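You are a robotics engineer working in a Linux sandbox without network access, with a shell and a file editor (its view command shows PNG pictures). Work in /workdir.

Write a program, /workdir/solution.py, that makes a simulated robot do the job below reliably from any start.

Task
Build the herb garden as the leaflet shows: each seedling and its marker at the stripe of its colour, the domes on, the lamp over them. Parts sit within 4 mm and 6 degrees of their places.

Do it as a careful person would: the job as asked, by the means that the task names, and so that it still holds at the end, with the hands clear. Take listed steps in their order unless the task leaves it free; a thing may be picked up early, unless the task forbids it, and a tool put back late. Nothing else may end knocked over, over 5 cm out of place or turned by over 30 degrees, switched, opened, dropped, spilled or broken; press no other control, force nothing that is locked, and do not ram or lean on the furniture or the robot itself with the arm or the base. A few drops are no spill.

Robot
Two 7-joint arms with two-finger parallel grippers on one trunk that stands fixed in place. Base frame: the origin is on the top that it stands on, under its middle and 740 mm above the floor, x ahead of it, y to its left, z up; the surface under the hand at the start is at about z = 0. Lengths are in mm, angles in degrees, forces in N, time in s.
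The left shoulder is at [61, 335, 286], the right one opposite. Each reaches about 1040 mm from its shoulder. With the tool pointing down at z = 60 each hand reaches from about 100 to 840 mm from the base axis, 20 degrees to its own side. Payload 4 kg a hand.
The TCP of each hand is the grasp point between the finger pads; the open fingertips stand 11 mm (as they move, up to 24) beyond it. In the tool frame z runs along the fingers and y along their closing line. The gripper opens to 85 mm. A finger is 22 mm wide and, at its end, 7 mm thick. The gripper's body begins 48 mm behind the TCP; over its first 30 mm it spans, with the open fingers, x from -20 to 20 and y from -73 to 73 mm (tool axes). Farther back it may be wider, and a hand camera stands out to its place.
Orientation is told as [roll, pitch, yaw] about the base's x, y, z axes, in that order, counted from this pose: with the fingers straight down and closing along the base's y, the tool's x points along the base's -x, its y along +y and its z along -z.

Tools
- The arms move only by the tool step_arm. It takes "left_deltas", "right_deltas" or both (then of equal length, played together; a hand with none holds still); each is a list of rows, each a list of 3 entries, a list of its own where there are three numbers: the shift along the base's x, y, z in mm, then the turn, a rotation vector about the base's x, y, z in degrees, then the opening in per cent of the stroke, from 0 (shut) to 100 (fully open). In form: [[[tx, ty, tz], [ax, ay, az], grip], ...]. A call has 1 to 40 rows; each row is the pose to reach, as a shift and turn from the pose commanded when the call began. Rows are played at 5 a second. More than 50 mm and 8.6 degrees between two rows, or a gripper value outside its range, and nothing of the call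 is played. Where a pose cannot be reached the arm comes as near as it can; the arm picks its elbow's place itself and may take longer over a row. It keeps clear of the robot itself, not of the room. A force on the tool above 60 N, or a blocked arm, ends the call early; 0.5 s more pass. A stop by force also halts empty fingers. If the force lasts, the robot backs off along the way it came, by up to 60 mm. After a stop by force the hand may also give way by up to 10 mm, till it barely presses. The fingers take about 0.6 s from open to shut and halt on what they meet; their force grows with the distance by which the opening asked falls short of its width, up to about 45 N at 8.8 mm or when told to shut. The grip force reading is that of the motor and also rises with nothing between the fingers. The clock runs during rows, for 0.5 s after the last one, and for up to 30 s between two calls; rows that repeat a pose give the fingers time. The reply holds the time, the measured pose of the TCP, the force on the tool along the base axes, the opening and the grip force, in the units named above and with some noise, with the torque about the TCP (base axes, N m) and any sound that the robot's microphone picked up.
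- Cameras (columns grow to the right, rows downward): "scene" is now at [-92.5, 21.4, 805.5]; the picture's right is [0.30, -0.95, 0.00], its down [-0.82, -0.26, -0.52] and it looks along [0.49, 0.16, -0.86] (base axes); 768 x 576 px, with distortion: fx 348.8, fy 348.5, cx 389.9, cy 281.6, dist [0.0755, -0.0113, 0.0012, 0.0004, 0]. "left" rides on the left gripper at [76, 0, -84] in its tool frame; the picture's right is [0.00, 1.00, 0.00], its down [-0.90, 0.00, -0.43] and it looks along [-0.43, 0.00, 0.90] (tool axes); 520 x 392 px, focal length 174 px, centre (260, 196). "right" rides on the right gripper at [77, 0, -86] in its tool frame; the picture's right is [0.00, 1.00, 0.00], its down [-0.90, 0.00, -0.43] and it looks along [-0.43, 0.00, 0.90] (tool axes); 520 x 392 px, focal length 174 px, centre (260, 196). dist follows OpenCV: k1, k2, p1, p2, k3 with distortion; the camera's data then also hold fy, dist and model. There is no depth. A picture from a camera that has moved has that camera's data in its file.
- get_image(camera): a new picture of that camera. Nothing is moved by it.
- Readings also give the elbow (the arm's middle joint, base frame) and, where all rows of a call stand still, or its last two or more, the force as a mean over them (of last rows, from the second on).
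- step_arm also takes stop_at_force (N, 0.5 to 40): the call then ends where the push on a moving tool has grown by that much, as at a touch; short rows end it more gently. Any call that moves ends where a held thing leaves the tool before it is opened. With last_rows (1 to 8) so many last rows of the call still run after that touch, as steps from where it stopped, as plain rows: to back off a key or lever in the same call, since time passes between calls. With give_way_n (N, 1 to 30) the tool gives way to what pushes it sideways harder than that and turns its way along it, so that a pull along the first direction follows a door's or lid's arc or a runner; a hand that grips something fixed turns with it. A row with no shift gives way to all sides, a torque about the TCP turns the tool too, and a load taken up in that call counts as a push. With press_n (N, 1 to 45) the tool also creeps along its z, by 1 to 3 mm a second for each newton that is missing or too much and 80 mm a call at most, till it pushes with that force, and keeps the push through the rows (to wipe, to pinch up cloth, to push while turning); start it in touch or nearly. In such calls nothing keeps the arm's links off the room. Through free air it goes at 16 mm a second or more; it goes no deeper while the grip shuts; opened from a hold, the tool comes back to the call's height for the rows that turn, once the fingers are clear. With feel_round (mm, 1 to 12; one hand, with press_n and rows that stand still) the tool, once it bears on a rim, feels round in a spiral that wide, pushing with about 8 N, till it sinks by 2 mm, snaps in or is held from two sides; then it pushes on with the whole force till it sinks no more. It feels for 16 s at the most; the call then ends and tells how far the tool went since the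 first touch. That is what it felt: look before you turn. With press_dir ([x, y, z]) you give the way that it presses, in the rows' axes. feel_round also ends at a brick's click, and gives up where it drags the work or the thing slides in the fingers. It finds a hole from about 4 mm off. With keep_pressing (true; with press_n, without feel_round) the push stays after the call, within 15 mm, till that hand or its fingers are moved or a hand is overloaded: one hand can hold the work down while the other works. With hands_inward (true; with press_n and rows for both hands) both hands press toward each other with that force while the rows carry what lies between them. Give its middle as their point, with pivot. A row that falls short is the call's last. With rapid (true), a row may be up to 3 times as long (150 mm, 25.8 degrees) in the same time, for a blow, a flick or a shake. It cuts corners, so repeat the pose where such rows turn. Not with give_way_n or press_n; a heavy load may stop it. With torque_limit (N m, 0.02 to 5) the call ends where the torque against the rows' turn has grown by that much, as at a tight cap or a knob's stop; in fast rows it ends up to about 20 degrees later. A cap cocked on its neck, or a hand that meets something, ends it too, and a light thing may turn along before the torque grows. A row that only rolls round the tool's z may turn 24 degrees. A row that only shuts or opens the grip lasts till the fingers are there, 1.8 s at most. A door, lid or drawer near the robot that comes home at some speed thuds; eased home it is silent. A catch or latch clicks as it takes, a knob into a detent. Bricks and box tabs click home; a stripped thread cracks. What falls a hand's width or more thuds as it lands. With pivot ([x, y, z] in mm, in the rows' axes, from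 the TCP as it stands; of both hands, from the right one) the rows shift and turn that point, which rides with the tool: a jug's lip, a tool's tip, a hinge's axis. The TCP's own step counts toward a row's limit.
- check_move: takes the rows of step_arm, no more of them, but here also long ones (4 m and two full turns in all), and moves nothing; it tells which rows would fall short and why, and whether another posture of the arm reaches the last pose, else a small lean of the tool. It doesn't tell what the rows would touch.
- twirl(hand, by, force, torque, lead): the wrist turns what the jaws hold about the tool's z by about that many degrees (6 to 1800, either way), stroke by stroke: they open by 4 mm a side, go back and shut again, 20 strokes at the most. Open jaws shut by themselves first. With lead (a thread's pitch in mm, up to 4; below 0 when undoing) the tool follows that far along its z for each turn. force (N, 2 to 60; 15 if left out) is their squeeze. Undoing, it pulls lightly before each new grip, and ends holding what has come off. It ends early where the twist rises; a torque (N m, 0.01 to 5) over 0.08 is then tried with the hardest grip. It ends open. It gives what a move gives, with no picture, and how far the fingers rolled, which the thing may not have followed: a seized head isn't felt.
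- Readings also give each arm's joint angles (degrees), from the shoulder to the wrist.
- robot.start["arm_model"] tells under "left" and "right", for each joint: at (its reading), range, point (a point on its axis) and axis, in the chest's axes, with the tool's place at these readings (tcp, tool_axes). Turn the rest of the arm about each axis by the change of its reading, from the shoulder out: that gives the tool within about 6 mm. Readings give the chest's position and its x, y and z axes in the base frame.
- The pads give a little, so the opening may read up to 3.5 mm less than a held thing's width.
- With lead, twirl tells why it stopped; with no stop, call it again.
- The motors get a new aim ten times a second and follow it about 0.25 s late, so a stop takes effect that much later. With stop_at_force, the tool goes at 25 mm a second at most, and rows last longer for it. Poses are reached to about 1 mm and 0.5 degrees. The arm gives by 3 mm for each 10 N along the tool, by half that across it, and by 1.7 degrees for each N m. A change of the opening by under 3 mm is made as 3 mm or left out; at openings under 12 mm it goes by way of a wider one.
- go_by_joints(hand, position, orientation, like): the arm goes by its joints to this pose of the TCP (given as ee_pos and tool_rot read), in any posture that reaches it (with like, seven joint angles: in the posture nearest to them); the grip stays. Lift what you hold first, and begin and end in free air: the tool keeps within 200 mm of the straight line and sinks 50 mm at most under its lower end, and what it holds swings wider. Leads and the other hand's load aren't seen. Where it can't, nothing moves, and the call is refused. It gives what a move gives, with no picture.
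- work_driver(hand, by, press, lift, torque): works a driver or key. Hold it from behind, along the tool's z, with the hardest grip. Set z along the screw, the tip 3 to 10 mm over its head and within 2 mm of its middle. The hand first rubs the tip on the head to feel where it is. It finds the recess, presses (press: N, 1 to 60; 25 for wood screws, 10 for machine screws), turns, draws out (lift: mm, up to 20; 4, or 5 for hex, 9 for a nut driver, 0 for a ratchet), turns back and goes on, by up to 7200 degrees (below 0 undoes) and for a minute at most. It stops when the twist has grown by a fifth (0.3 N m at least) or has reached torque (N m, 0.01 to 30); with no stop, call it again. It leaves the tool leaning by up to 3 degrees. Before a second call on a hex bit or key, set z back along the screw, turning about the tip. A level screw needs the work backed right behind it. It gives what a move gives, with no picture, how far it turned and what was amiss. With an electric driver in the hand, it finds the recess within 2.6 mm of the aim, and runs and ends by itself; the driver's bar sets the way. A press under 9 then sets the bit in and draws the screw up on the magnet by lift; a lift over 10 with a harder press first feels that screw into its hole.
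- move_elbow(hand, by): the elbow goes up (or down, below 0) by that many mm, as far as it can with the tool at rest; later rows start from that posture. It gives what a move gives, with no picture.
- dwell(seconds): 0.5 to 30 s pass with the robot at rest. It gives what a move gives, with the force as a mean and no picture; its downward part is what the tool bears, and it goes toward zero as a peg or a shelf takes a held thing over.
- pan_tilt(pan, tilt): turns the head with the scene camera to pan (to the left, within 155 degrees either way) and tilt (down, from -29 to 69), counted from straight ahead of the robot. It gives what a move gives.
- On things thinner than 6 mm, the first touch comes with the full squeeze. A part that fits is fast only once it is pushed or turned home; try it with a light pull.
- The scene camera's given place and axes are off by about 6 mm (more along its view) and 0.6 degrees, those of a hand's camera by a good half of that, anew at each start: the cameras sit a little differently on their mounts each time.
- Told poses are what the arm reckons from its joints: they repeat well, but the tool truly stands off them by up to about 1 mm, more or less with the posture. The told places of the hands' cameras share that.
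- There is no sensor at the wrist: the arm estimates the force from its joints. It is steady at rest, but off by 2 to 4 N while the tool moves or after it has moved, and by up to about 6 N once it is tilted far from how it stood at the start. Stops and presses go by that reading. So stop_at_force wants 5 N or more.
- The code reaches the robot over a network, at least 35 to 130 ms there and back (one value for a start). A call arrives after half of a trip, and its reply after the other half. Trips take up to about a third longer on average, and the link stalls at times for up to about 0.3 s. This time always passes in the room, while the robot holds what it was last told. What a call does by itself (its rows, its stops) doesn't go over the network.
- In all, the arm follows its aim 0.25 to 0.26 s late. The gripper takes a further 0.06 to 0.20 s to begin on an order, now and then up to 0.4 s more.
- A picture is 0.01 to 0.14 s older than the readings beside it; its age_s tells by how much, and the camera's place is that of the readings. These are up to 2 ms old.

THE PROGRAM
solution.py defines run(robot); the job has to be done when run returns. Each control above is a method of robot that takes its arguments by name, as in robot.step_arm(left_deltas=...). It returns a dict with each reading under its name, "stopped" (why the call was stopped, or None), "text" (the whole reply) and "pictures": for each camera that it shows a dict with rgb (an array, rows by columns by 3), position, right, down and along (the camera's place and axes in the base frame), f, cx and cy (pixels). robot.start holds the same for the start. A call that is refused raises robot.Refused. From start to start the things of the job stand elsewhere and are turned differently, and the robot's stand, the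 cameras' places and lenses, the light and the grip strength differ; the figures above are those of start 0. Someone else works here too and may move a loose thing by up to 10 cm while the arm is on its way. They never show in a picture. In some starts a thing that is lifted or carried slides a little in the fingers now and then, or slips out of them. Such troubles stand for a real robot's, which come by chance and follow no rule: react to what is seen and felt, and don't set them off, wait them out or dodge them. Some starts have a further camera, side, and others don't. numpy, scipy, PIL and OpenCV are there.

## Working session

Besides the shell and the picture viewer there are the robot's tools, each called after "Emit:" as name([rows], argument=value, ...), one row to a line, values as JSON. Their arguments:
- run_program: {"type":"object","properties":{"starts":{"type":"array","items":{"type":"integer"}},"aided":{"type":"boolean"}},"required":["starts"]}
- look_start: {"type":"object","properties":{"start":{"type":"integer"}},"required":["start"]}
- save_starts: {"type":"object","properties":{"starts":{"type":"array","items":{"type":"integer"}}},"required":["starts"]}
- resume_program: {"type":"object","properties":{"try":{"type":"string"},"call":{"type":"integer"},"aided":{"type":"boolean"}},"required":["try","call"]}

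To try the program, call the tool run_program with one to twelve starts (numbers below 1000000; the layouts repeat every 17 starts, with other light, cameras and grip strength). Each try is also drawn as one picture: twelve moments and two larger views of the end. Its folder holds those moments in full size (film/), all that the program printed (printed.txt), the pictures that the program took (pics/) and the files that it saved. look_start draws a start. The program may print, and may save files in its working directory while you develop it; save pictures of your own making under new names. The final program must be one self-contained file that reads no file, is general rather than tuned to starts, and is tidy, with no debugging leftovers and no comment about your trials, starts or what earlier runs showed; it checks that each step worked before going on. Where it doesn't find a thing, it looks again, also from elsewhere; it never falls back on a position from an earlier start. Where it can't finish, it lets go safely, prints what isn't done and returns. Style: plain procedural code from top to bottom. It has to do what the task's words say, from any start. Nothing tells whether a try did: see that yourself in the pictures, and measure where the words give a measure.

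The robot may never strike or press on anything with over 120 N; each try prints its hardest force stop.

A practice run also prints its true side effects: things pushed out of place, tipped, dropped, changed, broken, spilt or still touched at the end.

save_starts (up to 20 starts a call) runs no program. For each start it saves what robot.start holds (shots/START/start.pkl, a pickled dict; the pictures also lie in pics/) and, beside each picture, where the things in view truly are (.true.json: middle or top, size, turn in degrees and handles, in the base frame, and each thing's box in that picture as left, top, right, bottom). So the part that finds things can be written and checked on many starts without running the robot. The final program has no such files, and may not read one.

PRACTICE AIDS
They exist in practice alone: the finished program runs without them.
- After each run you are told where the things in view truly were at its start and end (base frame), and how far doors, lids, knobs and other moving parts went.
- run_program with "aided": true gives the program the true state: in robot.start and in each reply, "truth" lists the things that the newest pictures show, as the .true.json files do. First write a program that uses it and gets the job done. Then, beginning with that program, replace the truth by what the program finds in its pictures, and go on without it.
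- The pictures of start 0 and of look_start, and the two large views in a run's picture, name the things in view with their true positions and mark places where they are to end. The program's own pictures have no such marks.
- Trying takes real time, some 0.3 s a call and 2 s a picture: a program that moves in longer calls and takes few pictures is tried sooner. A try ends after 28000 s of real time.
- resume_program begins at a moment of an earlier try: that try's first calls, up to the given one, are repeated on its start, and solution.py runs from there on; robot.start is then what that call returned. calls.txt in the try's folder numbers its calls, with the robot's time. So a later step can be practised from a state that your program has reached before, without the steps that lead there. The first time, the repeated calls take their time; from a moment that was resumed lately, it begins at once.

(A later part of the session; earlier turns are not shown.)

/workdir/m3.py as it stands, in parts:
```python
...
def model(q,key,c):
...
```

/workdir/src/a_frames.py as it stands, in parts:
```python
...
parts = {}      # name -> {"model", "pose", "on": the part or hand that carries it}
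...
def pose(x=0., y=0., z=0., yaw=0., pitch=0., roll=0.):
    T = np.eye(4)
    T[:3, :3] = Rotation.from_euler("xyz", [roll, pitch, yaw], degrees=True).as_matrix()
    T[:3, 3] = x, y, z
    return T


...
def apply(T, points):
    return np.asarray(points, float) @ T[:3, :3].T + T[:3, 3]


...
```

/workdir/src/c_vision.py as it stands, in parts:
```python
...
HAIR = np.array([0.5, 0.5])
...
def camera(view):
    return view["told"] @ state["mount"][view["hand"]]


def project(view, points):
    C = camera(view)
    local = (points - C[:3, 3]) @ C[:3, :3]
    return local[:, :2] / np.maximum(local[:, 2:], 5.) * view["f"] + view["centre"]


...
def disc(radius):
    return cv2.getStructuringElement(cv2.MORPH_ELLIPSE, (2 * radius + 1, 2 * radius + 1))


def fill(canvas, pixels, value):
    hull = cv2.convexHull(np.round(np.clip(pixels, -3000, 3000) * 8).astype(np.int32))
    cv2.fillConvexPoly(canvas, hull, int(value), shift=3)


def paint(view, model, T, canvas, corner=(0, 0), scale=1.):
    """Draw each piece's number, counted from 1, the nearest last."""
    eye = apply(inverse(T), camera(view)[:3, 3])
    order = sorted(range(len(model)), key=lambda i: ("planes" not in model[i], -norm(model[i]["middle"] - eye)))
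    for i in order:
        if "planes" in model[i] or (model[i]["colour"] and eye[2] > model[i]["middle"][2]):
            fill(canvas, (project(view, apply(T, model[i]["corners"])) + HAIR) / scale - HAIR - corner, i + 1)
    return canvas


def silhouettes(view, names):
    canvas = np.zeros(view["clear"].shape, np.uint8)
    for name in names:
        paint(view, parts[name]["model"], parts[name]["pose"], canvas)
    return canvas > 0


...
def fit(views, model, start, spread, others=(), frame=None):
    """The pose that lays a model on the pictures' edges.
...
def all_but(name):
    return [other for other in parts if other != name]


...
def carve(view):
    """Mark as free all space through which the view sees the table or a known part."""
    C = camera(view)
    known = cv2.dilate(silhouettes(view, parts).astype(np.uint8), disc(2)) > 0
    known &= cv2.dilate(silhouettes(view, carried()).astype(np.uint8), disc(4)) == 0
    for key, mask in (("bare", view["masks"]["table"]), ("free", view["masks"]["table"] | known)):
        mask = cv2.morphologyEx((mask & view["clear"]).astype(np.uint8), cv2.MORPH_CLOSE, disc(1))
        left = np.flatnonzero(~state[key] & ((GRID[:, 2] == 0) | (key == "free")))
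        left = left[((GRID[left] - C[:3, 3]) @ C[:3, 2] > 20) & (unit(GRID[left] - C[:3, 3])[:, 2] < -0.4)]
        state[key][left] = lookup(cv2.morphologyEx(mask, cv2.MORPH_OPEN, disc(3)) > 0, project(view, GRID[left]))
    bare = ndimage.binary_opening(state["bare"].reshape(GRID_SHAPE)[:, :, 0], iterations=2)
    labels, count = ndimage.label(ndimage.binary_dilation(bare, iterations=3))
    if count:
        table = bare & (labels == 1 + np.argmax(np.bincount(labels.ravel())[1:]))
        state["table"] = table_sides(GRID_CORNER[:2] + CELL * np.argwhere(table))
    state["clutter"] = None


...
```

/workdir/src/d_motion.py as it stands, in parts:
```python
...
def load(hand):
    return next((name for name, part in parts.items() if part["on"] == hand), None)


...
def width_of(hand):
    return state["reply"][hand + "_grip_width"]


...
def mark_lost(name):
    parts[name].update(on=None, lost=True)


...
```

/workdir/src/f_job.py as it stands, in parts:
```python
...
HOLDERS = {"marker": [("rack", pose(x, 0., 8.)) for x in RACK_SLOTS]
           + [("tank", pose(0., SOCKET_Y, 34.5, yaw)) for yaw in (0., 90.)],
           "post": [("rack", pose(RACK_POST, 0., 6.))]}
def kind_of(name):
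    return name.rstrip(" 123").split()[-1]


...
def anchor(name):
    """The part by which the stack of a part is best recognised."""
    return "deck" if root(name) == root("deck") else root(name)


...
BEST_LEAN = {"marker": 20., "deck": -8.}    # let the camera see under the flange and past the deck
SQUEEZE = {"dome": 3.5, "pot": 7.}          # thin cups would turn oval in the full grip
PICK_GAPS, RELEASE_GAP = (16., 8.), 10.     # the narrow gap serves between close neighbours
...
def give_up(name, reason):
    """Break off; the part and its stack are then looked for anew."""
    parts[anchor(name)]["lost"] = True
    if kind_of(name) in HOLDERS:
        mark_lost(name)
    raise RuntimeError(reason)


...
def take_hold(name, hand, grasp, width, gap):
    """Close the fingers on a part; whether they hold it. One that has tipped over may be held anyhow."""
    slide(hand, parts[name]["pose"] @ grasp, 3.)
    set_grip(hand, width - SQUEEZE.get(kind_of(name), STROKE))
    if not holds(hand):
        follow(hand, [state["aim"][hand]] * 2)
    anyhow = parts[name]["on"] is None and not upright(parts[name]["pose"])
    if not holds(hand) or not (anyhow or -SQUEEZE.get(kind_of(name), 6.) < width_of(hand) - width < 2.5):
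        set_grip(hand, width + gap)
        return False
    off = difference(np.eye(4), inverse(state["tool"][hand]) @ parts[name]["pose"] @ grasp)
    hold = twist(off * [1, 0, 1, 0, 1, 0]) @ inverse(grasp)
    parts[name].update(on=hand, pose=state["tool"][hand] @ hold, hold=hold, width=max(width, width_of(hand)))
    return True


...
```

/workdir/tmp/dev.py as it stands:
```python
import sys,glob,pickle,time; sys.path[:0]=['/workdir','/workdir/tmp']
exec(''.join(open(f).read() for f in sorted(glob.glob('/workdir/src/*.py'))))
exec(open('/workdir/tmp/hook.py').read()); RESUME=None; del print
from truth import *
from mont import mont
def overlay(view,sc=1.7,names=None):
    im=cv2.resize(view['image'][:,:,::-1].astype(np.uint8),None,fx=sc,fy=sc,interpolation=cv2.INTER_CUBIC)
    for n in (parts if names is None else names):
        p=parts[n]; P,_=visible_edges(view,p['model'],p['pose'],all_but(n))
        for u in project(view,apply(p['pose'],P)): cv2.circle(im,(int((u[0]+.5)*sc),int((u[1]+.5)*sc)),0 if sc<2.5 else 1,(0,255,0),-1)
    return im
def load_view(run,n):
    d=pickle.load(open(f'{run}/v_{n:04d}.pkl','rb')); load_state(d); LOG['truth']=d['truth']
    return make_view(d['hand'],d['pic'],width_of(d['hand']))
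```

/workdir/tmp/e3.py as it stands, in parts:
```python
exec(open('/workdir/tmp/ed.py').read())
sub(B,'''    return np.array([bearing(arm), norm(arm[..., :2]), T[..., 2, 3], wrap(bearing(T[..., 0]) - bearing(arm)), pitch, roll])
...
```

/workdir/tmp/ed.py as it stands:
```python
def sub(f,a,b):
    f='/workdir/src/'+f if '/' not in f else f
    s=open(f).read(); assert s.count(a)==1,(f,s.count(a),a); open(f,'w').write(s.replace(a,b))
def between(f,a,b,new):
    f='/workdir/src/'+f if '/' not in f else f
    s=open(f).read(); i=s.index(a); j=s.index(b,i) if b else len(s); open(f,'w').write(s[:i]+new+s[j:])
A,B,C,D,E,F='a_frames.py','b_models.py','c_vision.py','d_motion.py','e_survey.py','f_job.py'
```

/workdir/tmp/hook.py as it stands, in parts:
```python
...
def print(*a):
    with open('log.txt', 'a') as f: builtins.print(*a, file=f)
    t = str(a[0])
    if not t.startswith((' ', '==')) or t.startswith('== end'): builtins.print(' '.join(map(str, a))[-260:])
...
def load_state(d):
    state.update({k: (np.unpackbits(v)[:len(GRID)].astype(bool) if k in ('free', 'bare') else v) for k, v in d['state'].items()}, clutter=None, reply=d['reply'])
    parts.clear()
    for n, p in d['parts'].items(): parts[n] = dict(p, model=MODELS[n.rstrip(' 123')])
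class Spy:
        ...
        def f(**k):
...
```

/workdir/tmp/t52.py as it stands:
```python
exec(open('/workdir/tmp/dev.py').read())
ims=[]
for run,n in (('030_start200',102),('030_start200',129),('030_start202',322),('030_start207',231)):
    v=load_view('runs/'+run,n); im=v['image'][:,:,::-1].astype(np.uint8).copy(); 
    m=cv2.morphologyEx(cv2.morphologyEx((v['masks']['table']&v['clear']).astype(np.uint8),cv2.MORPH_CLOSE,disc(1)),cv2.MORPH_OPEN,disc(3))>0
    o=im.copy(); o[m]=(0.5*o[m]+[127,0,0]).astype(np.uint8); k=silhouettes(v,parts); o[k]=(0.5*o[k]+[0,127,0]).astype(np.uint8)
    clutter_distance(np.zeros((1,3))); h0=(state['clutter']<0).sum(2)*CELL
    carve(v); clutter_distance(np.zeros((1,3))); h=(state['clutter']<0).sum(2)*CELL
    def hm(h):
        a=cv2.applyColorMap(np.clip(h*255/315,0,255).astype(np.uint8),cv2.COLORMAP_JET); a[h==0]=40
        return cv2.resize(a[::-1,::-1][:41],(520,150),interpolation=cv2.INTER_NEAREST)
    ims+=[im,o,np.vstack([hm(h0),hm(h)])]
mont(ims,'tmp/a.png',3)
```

View /workdir/tmp/a.png

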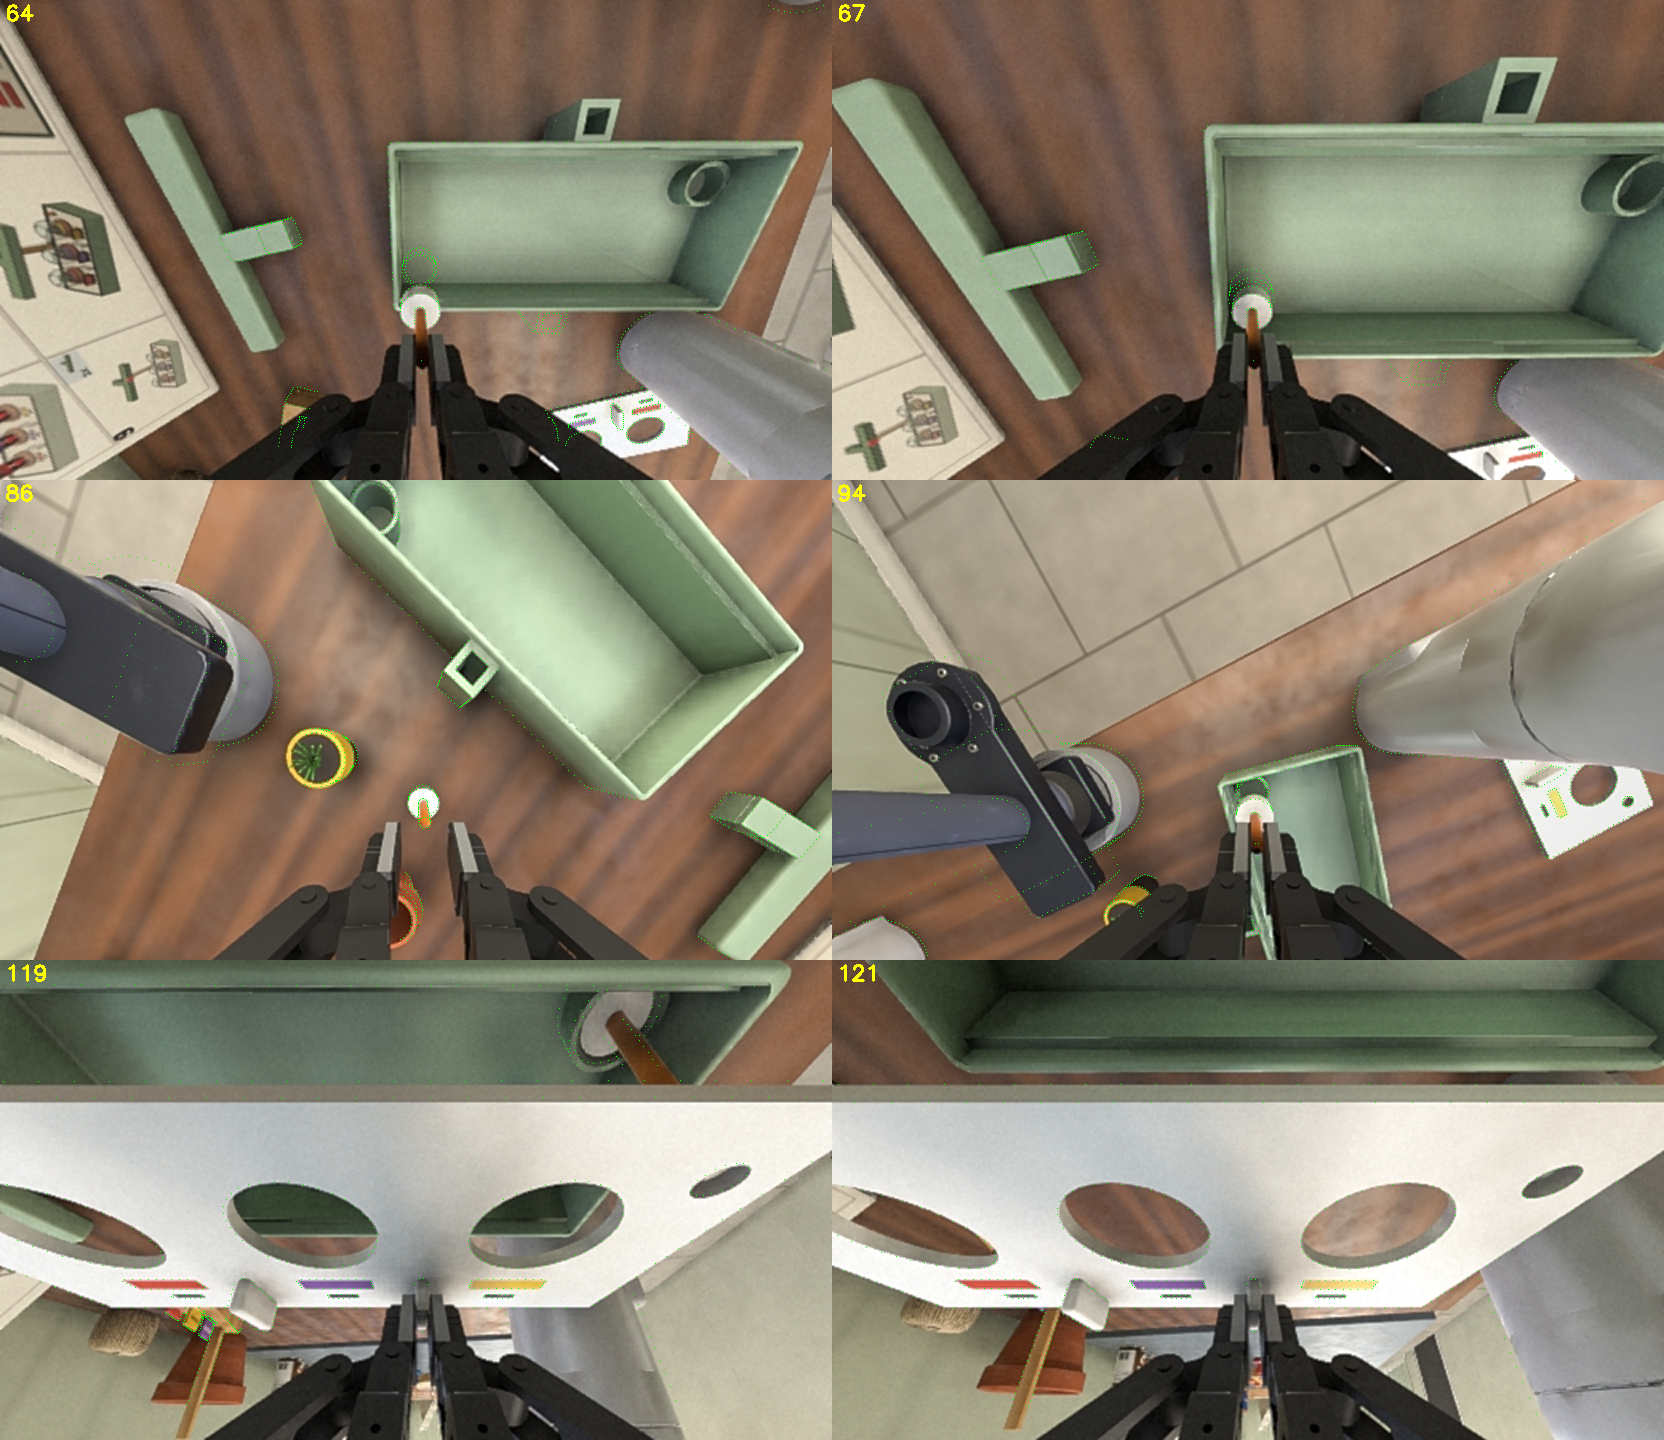

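```bash
cd /workdir; sed -n 102,393p src/c_vision.py; sed -n 447,540p src/c_vision.py; sed -n 110,226p src/b_models.py | grep -n -A12 "robot"
```

```text
# ---------------------------------------------------------------- fitting a model to edges

def outline(model, eye):
    """Points and directions of the edges that face an eye given in the model's frame."""
    rows = np.vstack([piece["edges"] for piece in model if piece["edges"] is not None])
    points, along, a, b, rounding = rows[:, :3], rows[:, 3:6], rows[:, 6:9], rows[:, 9:12], rows[:, 12:]
    sight = unit(eye - points)
    front_a, front_b = (sight * a).sum(1) > 0, (sight * b).sum(1) > 0
    shown = np.where(rounding[:, 0] > 0, front_a != front_b, front_a | front_b)
    out = unit(np.cross(along, sight))
    out *= np.sign((out * (a + b)).sum(1))[:, None]
    points, along = [(points + out * rounding)[shown]], [along[shown]]
    for piece in model:
        if "profile" not in piece or piece["edges"] is None:
            continue
        offset = eye - piece["foot"]
        for (r0, z0), (r1, z1) in zip(piece["profile"], piece["profile"][1:]):
            cosine = (r0 + (r1 - r0) * (offset[2] - z0) / (z1 - z0)) / max(norm(offset[:2]), 1e-6)
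            for angle in np.arctan2(offset[1], offset[0]) + np.array([-1, 1]) * np.arccos(np.clip(cosine, -1, 1)):
                if abs(cosine) < 1:
                    ends = [piece["foot"] + [r * np.cos(angle), r * np.sin(angle), z] for r, z in ((r0, z0), (r1, z1))]
                    points.append(stations(*ends))
                    along.append(np.tile(unit(ends[1] - ends[0]), (len(points[-1]), 1)))
    return np.vstack(points), np.vstack(along)


def depths(points, eye, model, T, shrink=0.):
    """How far the rays from an eye through these points run before they enter a solid of a model."""
    back = inverse(T)
    sights, eye, nearest = unit(points - eye) @ T[:3, :3], apply(back, eye), np.full(len(points), np.inf)
    for piece in solids(model):
        near = np.flatnonzero(norm(np.cross(sights, piece["middle"] - eye)) < piece["radius"] + 2)
        if len(near):
            normals, offsets = piece["planes"][:, :3], piece["planes"][:, 3] + shrink
            rates = sights[near] @ normals.T
            crossing = -(normals @ eye + offsets) / np.where(abs(rates) < 1e-9, 1e-9, rates)
            enters = np.where(rates <= -1e-9, crossing, 0.).max(1)
            leaves = np.where(rates > -1e-9, crossing, np.inf).min(1)
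            nearest[near] = np.minimum(nearest[near], np.where(enters < leaves, enters, np.inf))
    return nearest


def in_sight(view, points, others):
    """Which points are in the picture and hidden neither by the fingers nor by these parts."""
    C = camera(view)
    shown = lookup(view["clear"], project(view, points)) & ((points - C[:3, 3]) @ C[:3, 2] > 25)
    for name in others:
        part, left = parts[name], points[shown]
        shrink = -1.5 if part["on"] in HANDS else 0.3
        shown[shown] = depths(left, C[:3, 3], part["model"], part["pose"], shrink) > norm(left - C[:3, 3])
    return shown


def visible_edges(view, model, T, others):
    """The model's edge points that the view should show, and their directions, in the model's frame."""
    eye = camera(view)[:3, 3]
    points, along = outline(model, apply(inverse(T), eye))
    world = apply(T, points)
    keep = in_sight(view, world, others) & (depths(world, eye, model, T, 0.4) > norm(world - eye))
    return points[keep], along[keep]


def probe(view, model, T, others, reach):
    """For each visible edge point: its pixel, its normal there and the contrast along that normal."""
    points, along = visible_edges(view, model, T, others)
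    if len(points) < 8:
        return None
    world, C = apply(T, points), camera(view)
    pixels = project(view, world)
    tangents = project(view, apply(T, points + along * 0.1)) - pixels
    weights = np.minimum(norm(tangents) * 20, 1.)
    tangents = unit(tangents)
    normals = tangents[:, ::-1] * [1, -1]
    local = (world - C[:3, 3]) @ C[:3, :3]
    slopes = np.c_[normals, -(normals * local[:, :2]).sum(1) / local[:, 2]] * view["f"] / local[:, 2:] @ C[:3, :3].T
    steps = np.arange(-reach - 1, reach + 1.1, 0.5)
    colours = 0.
    for side in (-1, 0, 1):
        grid = ((pixels + side * tangents)[:, None] + normals[:, None] * steps[:, None]).astype(np.float32)
        colours += cv2.remap(view["image"], grid, None, cv2.INTER_CUBIC, borderMode=cv2.BORDER_REPLICATE) / 3
    colours = colours @ model[0].get("channels", np.eye(3))
    return dict(points=points, world=world, pixels=pixels, normals=normals, slopes=slopes, weights=weights,
                contrast=norm(colours[:, 2:] - colours[:, :-2]))


def probe_all(views, model, T, others, reach):
    """The probes of several views as one; its contrast is sampled every half pixel."""
    probes = [edges for edges in (probe(view, model, T, others, reach) for view in views) if edges]
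    return {key: np.concatenate([edges[key] for edges in probes]) for key in probes[0]} if probes else None


def jacobian(edges, F):
    """How far each edge point moves along its normal, in pixels, for a twist in frame F."""
    turning = np.cross(edges["world"] - F[:3, 3], edges["slopes"]) * np.pi / 180
    return np.c_[edges["slopes"] @ F[:3, :3], turning @ F[:3, :3]]


def nearest_edges(edges, reach):
    """The offset of the best contrast peak near each point, and how much it counts."""
    contrast = edges["contrast"]
    steps = (np.arange(contrast.shape[1]) - contrast.shape[1] // 2) / 2
    left, mid, right = contrast[:, :-2], contrast[:, 1:-1], contrast[:, 2:]
    merit = np.sqrt(mid) * (mid >= left) * (mid > right) * np.exp(-(steps[1:-1] / reach) ** 2)
    rows, best = np.arange(len(merit)), merit.argmax(1)
    a, b, c = left[rows, best], mid[rows, best], right[rows, best]
    offsets = steps[best + 1] + 0.25 * np.clip((a - c) / np.minimum(a - 2 * b + c, -1e-6), -1, 1)
    return offsets, (merit.max(1) > 0) * b ** 4 / (b ** 4 + 9. ** 4)


def best_jump(edges, J, spread):
    """Of many twists within the spread, the one that lays the most points on edges."""
    strength = ndimage.gaussian_filter1d(edges["contrast"] ** 2 / (edges["contrast"] ** 2 + 25. ** 2), 1., axis=1)
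    some = np.arange(0, len(J), 1 + len(J) // 300)
    draws, best = np.random.default_rng(0).normal(size=(900, 6)), np.zeros(6)
    draws[0] = 0
    for scale in (1., 0.35):
        tried = best + draws * scale
        index = np.clip(np.round(2 * (tried * spread) @ J[some].T) + strength.shape[1] // 2, 0, strength.shape[1] - 1)
        merit = strength[some, index.astype(int)] @ edges["weights"][some] / edges["weights"][some].sum()
        best = tried[np.argmax(merit - 0.004 * (tried ** 2).sum(1))]
    return best * spread


def fit(views, model, start, spread, others=(), frame=None):
    """The pose that lays a model on the pictures' edges.

    spread: how far the start pose may be off, as three shifts and three turns in the axes of frame.
    The result's support is the share of the visible edge points that found an edge.
    """
    F = pose(*start[:3, 3]) if frame is None else frame
    spread, T, step = np.array(spread, float), start, np.zeros(6)
    edges = probe_all(views, model, T, others, 12)
    if edges:
        step = best_jump(edges, jacobian(edges, F), spread)
    for reach in (2.5, 1.5, 1.5, 1.):
        T = F @ twist(step) @ inverse(F) @ start
        edges = probe_all(views, model, T, others, 3)
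        if edges is None:
            return dict(pose=start, support=0., count=0)
        J = jacobian(edges, F @ twist(np.r_[step[:3], 0., 0., 0.]))
        offsets, found = nearest_edges(edges, reach)
        change = np.zeros(6)
        for _ in range(4):
            misses = offsets - J @ change
            weights = edges["weights"] * found / (1 + (misses / (0.35 * reach)) ** 2) / 0.6 ** 2
            H = (J.T * weights) @ J + np.diag(spread ** -2.)
            change = np.linalg.solve(H, (J.T * weights) @ offsets - step / spread ** 2)
        step = step + change
    support = np.average(found * (abs(misses) < 0.7), weights=edges["weights"])
    return dict(pose=F @ twist(step) @ inverse(F) @ start, support=support, count=edges["weights"].sum(),
                points=edges["points"], normals=edges["normals"], slopes=edges["slopes"], weights=weights,
                pixels=edges["pixels"] + edges["normals"] * offsets[:, None])


def colour_share(view, model, T, others=()):
    """The share of the model's main colour where the view should show it."""
    canvas, colour, C = paint(view, model, T, np.zeros(view["clear"].shape, np.uint8)), model[0]["colour"], camera(view)
    pixels = np.argwhere(np.isin(canvas, [i + 1 for i, piece in enumerate(model) if piece["colour"] == colour]))
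    pixels = pixels[::1 + len(pixels) // 500, ::-1]
    rays = rays_of(view, pixels)
    reach = depths(C[:3, 3] + rays, C[:3, 3], model, T)
    points = C[:3, 3] + rays * np.minimum(reach, 2000.)[:, None]
    shown = np.isfinite(reach) & in_sight(view, points, others)
    return lookup(view["masks"][colour], pixels[shown]).mean() if shown.any() else 0.


def all_but(name):
    return [other for other in parts if other != name]


def carried():
    return [name for name, part in parts.items() if part["on"] in HANDS]


def top(name):
    return max(apply(parts[name]["pose"], piece["corners"])[:, 2].max() for piece in parts[name]["model"])


# ---------------------------------------------------------------- searching a picture

def corners_of(model):
    return np.vstack([piece["corners"] for piece in solids(model)])


def hub_of(model):
    return corners_of(model).mean(0)


def match(view, model, T, masks, leeway):
    """Slide the model's coloured silhouette over the picture; the best score and the pose there."""
    corners = apply(T, corners_of(model))
    pixels, middle = project(view, corners), apply(T, model[0]["middle"])
    size = np.ptp(pixels, axis=0).max()
    level = int(np.clip(np.log2(size / 36), 0, 2))
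    scale = 2 ** level
    corner = np.floor(pixels.min(0) / scale).astype(int) - 4
    width, height = np.ceil(pixels.max(0) / scale).astype(int) + 5 - corner
    if size > 600 or (middle - camera(view)[:3, 3]) @ camera(view)[:3, 2] < 25:
        return 0., T
    canvas = paint(view, model, T, np.zeros((height, width), np.uint8), corner, scale)
    colours = np.array([None] + [piece["colour"] for piece in model])[canvas]
    solid = (canvas > 0).astype(np.uint8)
    around = (cv2.dilate(solid, disc(3)) > cv2.dilate(solid, disc(1))) | (colours == "other")
    present = [colour for colour in masks if (colours == colour).sum() > 3]
    if model[0]["colour"] not in present:
        return 0., T
    pad = int(leeway * view["f"] / norm(middle - camera(view)[:3, 3]) / scale) + 2 if leeway else 0
    scores = 0.
    for colour in present:
        inside = colours == colour
        kernel = (inside / inside.sum() - around / around.sum()).astype(np.float32) / len(present)
        shift = np.array([[1., 0., pad - corner[0]], [0., 1., pad - corner[1]]])
        patch = cv2.warpAffine(masks[colour][level], shift, (width + 2 * pad, height + 2 * pad))
        scores = scores + cv2.matchTemplate(patch, kernel, cv2.TM_CCORR)
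    _, score, _, place = cv2.minMaxLoc(scores)
    ray = rays_of(view, project(view, middle[None]) + (np.array(place) - pad) * scale)
    return score, displaced(T, on_level(view, ray, middle[2])[0] - middle)


def pyramids(view, model, ignore=False):
    """The masks of the model's colours at three scales."""
    masks = {}
    for colour in {piece["colour"] for piece in model} & set(view["masks"]):
        mask = (view["masks"][colour] & view["clear"] & np.logical_not(ignore)).astype(np.float32)
        masks[colour] = [cv2.resize(mask, None, fx=k, fy=k, interpolation=cv2.INTER_AREA) for k in (1, 0.5, 0.25)]
    return masks


def search(view, model, stance, turns, ignore, most, around=None):
    """Poses at which the picture may show the model, best first.

    stance: how the model rests; turns: in how many directions it is tried;
    ignore: pixels that other parts explain; around: a point and a radius that limit the search.
    """
    masks = pyramids(view, model, ignore)
    hub, cell = model[0]["middle"] if len(model) < 5 else hub_of(model), 40. + 30 * (turns > 1)
    spots = np.argwhere(cv2.erode(masks[model[0]["colour"]][0], np.ones((2, 2)))[::2, ::2] > 0)[:, ::-1] * 2.
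    rays = rays_of(view, spots)
    ground = on_level(view, rays[rays[:, 2] < -0.45], apply(stance, hub)[2])[:, :2]
    ground = ground[off_table(ground) < 0]
    if around:
        ground = ground[norm(ground - around[0][:2]) < around[1]]
    cells, index, counts = np.unique(np.floor(ground / cell), axis=0, return_inverse=True, return_counts=True)
    found = []
    for i in np.flatnonzero(counts >= 3):
        seed = ground[index.ravel() == i].mean(0)
        for turn in np.arange(turns) * 360. / turns:
            T = pose(yaw=turn) @ stance
            T[:2, 3] += seed - apply(T, hub)[:2]
            found.append(match(view, model, T, masks, cell * 0.7))
    best = []
    for score, T in sorted(found, key=rating, reverse=True):
        if score < 0.2 or len(best) == most:
            break
        if not any(alike(model, T, other, turns) for _, other in best):
            best.append((score, T))
    for spin in (180. / turns, 90. / turns, 45. / turns) if turns > 1 else (0.,):
        variants = [[turned_about(T, hub, [0., 0., turn]) for turn in {0., -spin, spin}] for _, T in best]
        best = [max((match(view, model, T, masks, 12.) for T in poses), key=rating) for poses in variants]
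    return sorted((item for item in best if item[0] > 0.3), key=rating, reverse=True)


def triangulate(views, model, masks, T):
    """Lift and turn a model that suits the first of two views until its silhouette suits both."""
    def rated(T):
        score, T = match(views[0], model, T, masks[0], 6.)
        return score + match(views[1], model, T, masks[1], 0.)[0], T

    hub = hub_of(model)
    sight = camera(views[0])[:3, 3] - apply(T, hub)
    best = max((rated(displaced(T, rise * sight / sight[2])) for rise in range(0, 90, 5)), key=rating)
    for size in (24., 24., 12., 12., 12., 6., 6., 6.):
        moves = [displaced(best[1], sign * size / 4 * unit(sight)) for sign in (-1, 1)]
        moves += [turned_about(best[1], hub, size * axis) for axis in np.vstack([np.eye(3), -np.eye(3)])]
        best = max([best] + [rated(move) for move in moves], key=rating)
    return best[1]


def rating(item):
    return item[0]


def turned_about(T, hub, turn):
    about = pose(*apply(T, hub))
    return about @ twist(np.r_[0., 0., 0., turn]) @ inverse(about) @ T


def alike(model, A, B, turns):
    hub = hub_of(model)
    return norm(apply(A, hub) - apply(B, hub)) < 25 and (turns == 1 or norm(difference(A, B)[3:]) < 40)


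# ---------------------------------------------------------------- taking stock

ROUND = ["pot", "dome", "float"] + [herb + " seedling" for herb in HERBS]
WANTED = {"tank": 1, "deck": 1, "full rack": 1, "lamp": 1, "pot": 3, "dome": 3, "float": 1}
WANTED.update({herb + " seedling": 1 for herb in HERBS})
FROM_AFAR = (5., 5., 6., 0.3, 0.3, 2.)


def share_in_sight(view, model, T, others):
    """How much of a model's outline the view shows."""
    whole = outline(model, apply(inverse(T), camera(view)[:3, 3]))[0]
    return in_sight(view, apply(T, whole), others).mean()


def evidence(views, model, T):
    """How strongly the views, taken together, speak for a model at this pose, and where they see it."""
    total, sightings = 0., []
    for view in views:
        if share_in_sight(view, model, T, parts) > 0.6:
            found = fit([view], model, T, FROM_AFAR, parts)
            merit = (found["support"] + match(view, model, found["pose"], pyramids(view, model), 3.)[0]) / 2
            total += max(merit - 0.47, -0.15)
            if merit > 0.53:
                sightings.append((view, found))
    return total, sightings


def names_of(kind):
    return [kind] if WANTED[kind] == 1 else [f"{kind} {i + 1}" for i in range(WANTED[kind])]


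def take_stock(views):
    """Search the views for the parts not yet known; every sighting is kept for the calibration."""
    for kind, wanted in WANTED.items():
        model, turns = MODELS[kind], 1 if kind in ROUND else 20
        names = [name for name in names_of(kind) if name not in parts]
        leads, weighed = [], []
        for view in views if names else []:
            if kind not in view.setdefault("leads", {}):
                view["leads"][kind] = search(view, model, np.eye(4), turns, silhouettes(view, parts), 2 + wanted)
            leads += view["leads"][kind]
        for _, T in sorted(leads, key=rating, reverse=True):
            taken = [other for _, other, _ in weighed] + [p["pose"] for p in parts.values() if p["model"] is model]
            if len(weighed) < 3 + wanted and not any(alike(model, T, other, turns) for other in taken):
                total, sightings = evidence(views, model, T)
                weighed.append((total, T, sightings))
        for name, (total, T, sightings) in zip(names, sorted(weighed, key=rating, reverse=True)):
            if total > 0.12 and sightings:
                parts[name] = dict(model=model, pose=T, on=None, sightings=sightings)


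def adjust(views, tolerance):
    """Solve for the cameras' mounts and the parts' places from all sightings at once.

    A sighting that misses by much more than the tolerance, in pixels, counts for little.
    """
    names = [name for name in parts if parts[name].get("sightings")]
    slots = {key: 6 * i + np.arange(6) for i, key in enumerate(list(HANDS) + names + [id(view) for view in views])}
    spread = np.r_[[4., 4., 7., 0.35, 0.35, 0.35] * 2, [50., 50., 0.05, 0.01, 0.01, 20.] * len(names),
                   [0.4, 0.4, 0.4, 0.06, 0.06, 0.06] * len(views)]
    for _ in range(4):
        H, g = np.diag(spread ** -2.), np.zeros(len(spread))
        for hand in HANDS:
            g[slots[hand]] = -difference(np.eye(4), state["mount"][hand]) / spread[slots[hand]] ** 2
        for name in names:
            T = parts[name]["pose"]
            for view, found in parts[name]["sightings"]:
                edges = dict(found, world=apply(T, found["points"]))
                misses = ((found["pixels"] - project(view, edges["world"])) * found["normals"]).sum(1)
                weights = found["weights"] / (1 + np.average(misses ** 2, weights=found["weights"]) / tolerance ** 2)
                by_camera = -jacobian(edges, camera(view))
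                J = np.c_[jacobian(edges, T), by_camera, by_camera]
                index = np.r_[slots[name], slots[view["hand"]], slots[id(view)]]
                H[np.ix_(index, index)] += (J.T * weights) @ J
                g[index] += (J.T * weights) @ misses
        change = np.linalg.solve(H, g)
        for hand in HANDS:
            state["mount"][hand] = state["mount"][hand] @ twist(change[slots[hand]])
        for name in names:
            parts[name]["pose"] = parts[name]["pose"] @ twist(change[slots[name]])


def calibrate(views):
    """Find every part's edges in every view and adjust, more narrowly each time."""
    spreads = (FROM_AFAR, (2., 2., 2., 0.2, 0.2, 0.6), (0.7, 0.7, 0.7, 0.1, 0.1, 0.2))
    for spread, tolerance in zip(spreads, (2., 1., 0.7)):
        for name, part in parts.items():
            if "sightings" in part:
                fits = [(view, fit([view], part["model"], part["pose"], spread, all_but(name))) for view in views]
                part["sightings"] = [(view, found) for view, found in fits
                                     if found["support"] > 0.4 and found["count"] > 25]
        adjust(views, tolerance)
32:    "robot": [lathe([(54, 0), (54, 58)]), box((-55, 48), (-32, 32), (58, 115)), box((-110, 72), (-31, 31), (76, 105)),
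33-              lathe([(18, 115), (18, 900)])] + [lathe([(48, 0), (48, 330)], at=(60, y)) for y in (330, -330)],
34-}
35-MODELS.update({herb + " seedling": seedling_model(colour) for herb, colour in HERBS.items()})
36-MODELS.update({herb + " marker": marker_model(colour) for herb, colour in HERBS.items()})
37-
38-
39:# ---------------------------------------------------------------- the robot's build
40-
41-SHOULDER = {"left": np.array([60., 330., 286.]), "right": np.array([60., -330., 286.])}
42-SIDE = {"left": 1, "right": -1}
43-JOINT_SIGNS = {"left": np.array([-1, 1, 1, 1, 1, 1, 1]), "right": np.array([1, 1, -1, 1, -1, 1, -1])}
44-UPPER_ARM, FOREARM, HAND_LENGTH = 421., 314.5, 309.5
45-TOLD_DOWN = np.diag([-1., 1., -1., 1.])     # the tool's axes where its orientation reads zero
46-CAMERA_AHEAD = np.diag([1., -1., -1., 1.])  # fingers down, the camera on the +x side
47-STROKE = 85.
48-
49-
50-def fingertip(width):
51-    """How far the fingertips stand beyond the TCP at this opening."""
```

```bash
cd /workdir; cat > tmp/e60.py <<'E'
exec(open('/workdir/tmp/ed.py').read())
sub(C,'''def fill(canvas, pixels, value):
    hull = cv2.convexHull(np.round(np.clip(pixels, -3000, 3000) * 8).astype(np.int32))
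    cv2.fillConvexPoly(canvas, hull, int(value), shift=3)
''','''def fill(canvas, pixels, value):
    if len(pixels):
        cv2.fillConvexPoly(canvas, cv2.convexHull(np.round(pixels * 8).astype(np.int32)), int(value), shift=3)


def in_front(view, corners):
    """The corners of a convex piece once what lies behind the camera is cut off."""
    C = camera(view)
    depth = (corners - C[:3, 3]) @ C[:3, 2] - 12
    ahead = depth > 0
    if ahead.all():
        return corners
    shares = depth[ahead, None] / (depth[ahead, None] - depth[~ahead])
    cuts = corners[ahead, None] + shares[..., None] * (corners[~ahead] - corners[ahead, None])
    return np.vstack([corners[ahead], cuts.reshape(-1, 3)])
''')
sub(C,'''            fill(canvas, (project(view, apply(T, model[i]["corners"])) + HAIR) / scale - HAIR - corner, i + 1)
''','''            pixels = project(view, in_front(view, apply(T, model[i]["corners"])))
            fill(canvas, (pixels + HAIR) / scale - HAIR - corner, i + 1)
''')
sub(C,'''    known = cv2.dilate(silhouettes(view, parts).astype(np.uint8), disc(2)) > 0
''','''    known = silhouettes(view, [name for name, part in parts.items() if not part.get("lost")])
    known = cv2.dilate(known.astype(np.uint8), disc(2)) > 0
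''')
sub(F,'SQUEEZE = {"dome": 3.5, "pot": 7.}          #','SQUEEZE = {"dome": 5., "pot": 7.}           #')
sub(F,'-SQUEEZE.get(kind_of(name), 6.) < width_of(hand) - width < 2.5','-7 < width_of(hand) - width < 2.5')
sub(F,'''    if kind_of(name) in HOLDERS:
        mark_lost(name)
    raise RuntimeError(reason)''','''    if name != anchor(name):
        mark_lost(name)
    raise RuntimeError(reason)''')
E
python3 tmp/e60.py; python3 tmp/t52.py; grep -n "finger_spans" -A12 src/b_models.py | sed -n 1,30p
cat > tmp/t53.py <<'E'
exec(open('/workdir/tmp/dev.py').read())
run=sys.argv[1]
ns=sorted(int(f[-8:-4]) for f in glob.glob(run+'/v_*.pkl'))
d=pickle.load(open(run+'/s_float.pkl','rb')); views=[load_view(run,n) for n in ns if n<=d['calls']]
load_state(d); out=[]
for name in ('tank','deck','rack','lamp'):
    r=[]
    for T in (parts[name]['pose'],parts[name]['pose']@pose(yaw=180)):
        fits=[fit([v],parts[name]['model'],T,(2,2,2,.2,.2,.6),all_but(name)) for v in views]
        r.append(round(sum(f['support']*f['count'] for f in fits if f['support']>0.4 and f['count']>25)))
    out.append((name,r))
print(run,out)
E
for s in 200 201 202 203 204 205 206 207 208 209 210 215; do echo runs/030_start$s; done | xargs -P 6 -n1 python3 tmp/t53.py
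for s in 200 201 202 203 204 205 206 207 208 209 210 215; do python3 - <<E
import re
m=[abs(int(x)) for x in re.findall(r' q\[(-?\d+),',open('runs/030_start$s/log.txt').read())]
print($s,max(m),sum(a>120 for a in m),end=' | ')
E
done
```

```text
164:def finger_spans(width):
165-    """The x, y and z spans in the tool frame of both pads and of the links behind them."""
166-    tip, gap = fingertip(width), width / 2
167-    pad = [((-11, 11), (gap, gap + 7.5), (tip - 38, tip)), ((-11, 11), (gap + 7, gap + 14), (tip - 45, tip - 7))]
168-    links = [((-20, 20), (gap + 2, gap + 26), (-48, tip - 42)), ((-20, 20), (0, 58 + width * 0.18), (-95, -48))]
169-    return [[(x, (side * y[0], side * y[1]), z) for x, y, z in spans for side in (-1, 1)] for spans in (pad, links)]
170-
171-
172-HAND_BODY = [((-40, 40), (-38, 38), (-140, -75)), ((-62, -30), (-20, 20), (-140, -87)),
173-             ((52, 105), (-28, 28), (-140, -82)), ((-46, 85), (-48, 48), (-190, -140))]
174-
175-
176-def skin(spans, spacing):
200 80 0 | 201 176 22 | 202 80 0 | 203 80 0 | 204 71 0 | 205 80 0 | 206 91 0 | 207 68 0 | 208 68 0 | 209 173 10 | 210 78 0 | 215 90 0 | Traceback (most recent call last):
  File "/workdir/tmp/t53.py", line 4, in <module>
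    d=pickle.load(open(run+'/s_float.pkl','rb')); views=[load_view(run,n) for n in ns if n<=d['calls']]
                                                         ~~~~~~~~~^^^^^^^
  File "<string>", line 14, in load_view
  File "<string>", line 345, in make_view
KeyError: 'left'
Traceback (most recent call last):
  File "/workdir/tmp/t53.py", line 4, in <module>
    d=pickle.load(open(run+'/s_float.pkl','rb')); views=[load_view(run,n) for n in ns if n<=d['calls']]
                                                         ~~~~~~~~~^^^^^^^
  File "<string>", line 14, in load_view
  File "<string>", line 345, in make_view
KeyError: 'left'
Traceback (most recent call last):
  File "/workdir/tmp/t53.py", line 4, in <module>
    d=pickle.load(open(run+'/s_float.pkl','rb')); views=[load_view(run,n) for n in ns if n<=d['calls']]
                                                         ~~~~~~~~~^^^^^^^
  File "<string>", line 14, in load_view
  File "<string>", line 345, in make_view
KeyError: 'left'
Traceback (most recent call last):
  File "/workdir/tmp/t53.py", line 4, in <module>
    d=pickle.load(open(run+'/s_float.pkl','rb')); views=[load_view(run,n) for n in ns if n<=d['calls']]
                                                         ~~~~~~~~~^^^^^^^
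  File "<string>", line 14, in load_view
  File "<string>", line 345, in make_view
KeyError: 'left'
Traceback (most recent call last):
  File "/workdir/tmp/t53.py", line 4, in <module>
    d=pickle.load(open(run+'/s_float.pkl','rb')); views=[load_view(run,n) for n in ns if n<=d['calls']]
                                                         ~~~~~~~~~^^^^^^^
  File "<string>", line 14, in load_view
  File "<string>", line 345, in make_view
KeyError: 'left'
Traceback (most recent call last):
  File "/workdir/tmp/t53.py", line 4, in <module>
    d=pickle.load(open(run+'/s_float.pkl','rb')); views=[load_view(run,n) for n in ns if n<=d['calls']]
                                                         ~~~~~~~~~^^^^^^^
  File "<string>", line 14, in load_view
  File "<string>", line 345, in make_view
KeyError: 'left'
Traceback (most recent call last):
  File "/workdir/tmp/t53.py", line 4, in <module>
    d=pickle.load(open(run+'/s_float.pkl','rb')); views=[load_view(run,n) for n in ns if n<=d['calls']]
                                                         ~~~~~~~~~^^^^^^^
  File "<string>", line 14, in load_view
  File "<string>", line 345, in make_view
KeyError: 'left'
Traceback (most recent call last):
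  File "/workdir/tmp/t53.py", line 4, in <module>
    d=pickle.load(open(run+'/s_float.pkl','rb')); views=[load_view(run,n) for n in ns if n<=d['calls']]
                                                         ~~~~~~~~~^^^^^^^
  File "<string>", line 14, in load_view
  File "<string>", line 345, in make_view
KeyError: 'left'
Traceback (most recent call last):
  File "/workdir/tmp/t53.py", line 4, in <module>
    d=pickle.load(open(run+'/s_float.pkl','rb')); views=[load_view(run,n) for n in ns if n<=d['calls']]
                                                         ~~~~~~~~~^^^^^^^
  File "<string>", line 14, in load_view
  File "<string>", line 345, in make_view
KeyError: 'left'
Traceback (most recent call last):
  File "/workdir/tmp/t53.py", line 4, in <module>
    d=pickle.load(open(run+'/s_float.pkl','rb')); views=[load_view(run,n) for n in ns if n<=d['calls']]
                                                         ~~~~~~~~~^^^^^^^
  File "<string>", line 14, in load_view
  File "<string>", line 345, in make_view
KeyError: 'left'
Traceback (most recent call last):
  File "/workdir/tmp/t53.py", line 4, in <module>
    d=pickle.load(open(run+'/s_float.pkl','rb')); views=[load_view(run,n) for n in ns if n<=d['calls']]
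                                                         ~~~~~~~~~^^^^^^^
  File "<string>", line 14, in load_view
  File "<string>", line 345, in make_view
KeyError: 'left'
Traceback (most recent call last):
  File "/workdir/tmp/t53.py", line 4, in <module>
    d=pickle.load(open(run+'/s_float.pkl','rb')); views=[load_view(run,n) for n in ns if n<=d['calls']]
                                                         ~~~~~~~~~^^^^^^^
  File "<string>", line 14, in load_view
  File "<string>", line 345, in make_view
KeyError: 'left'
```

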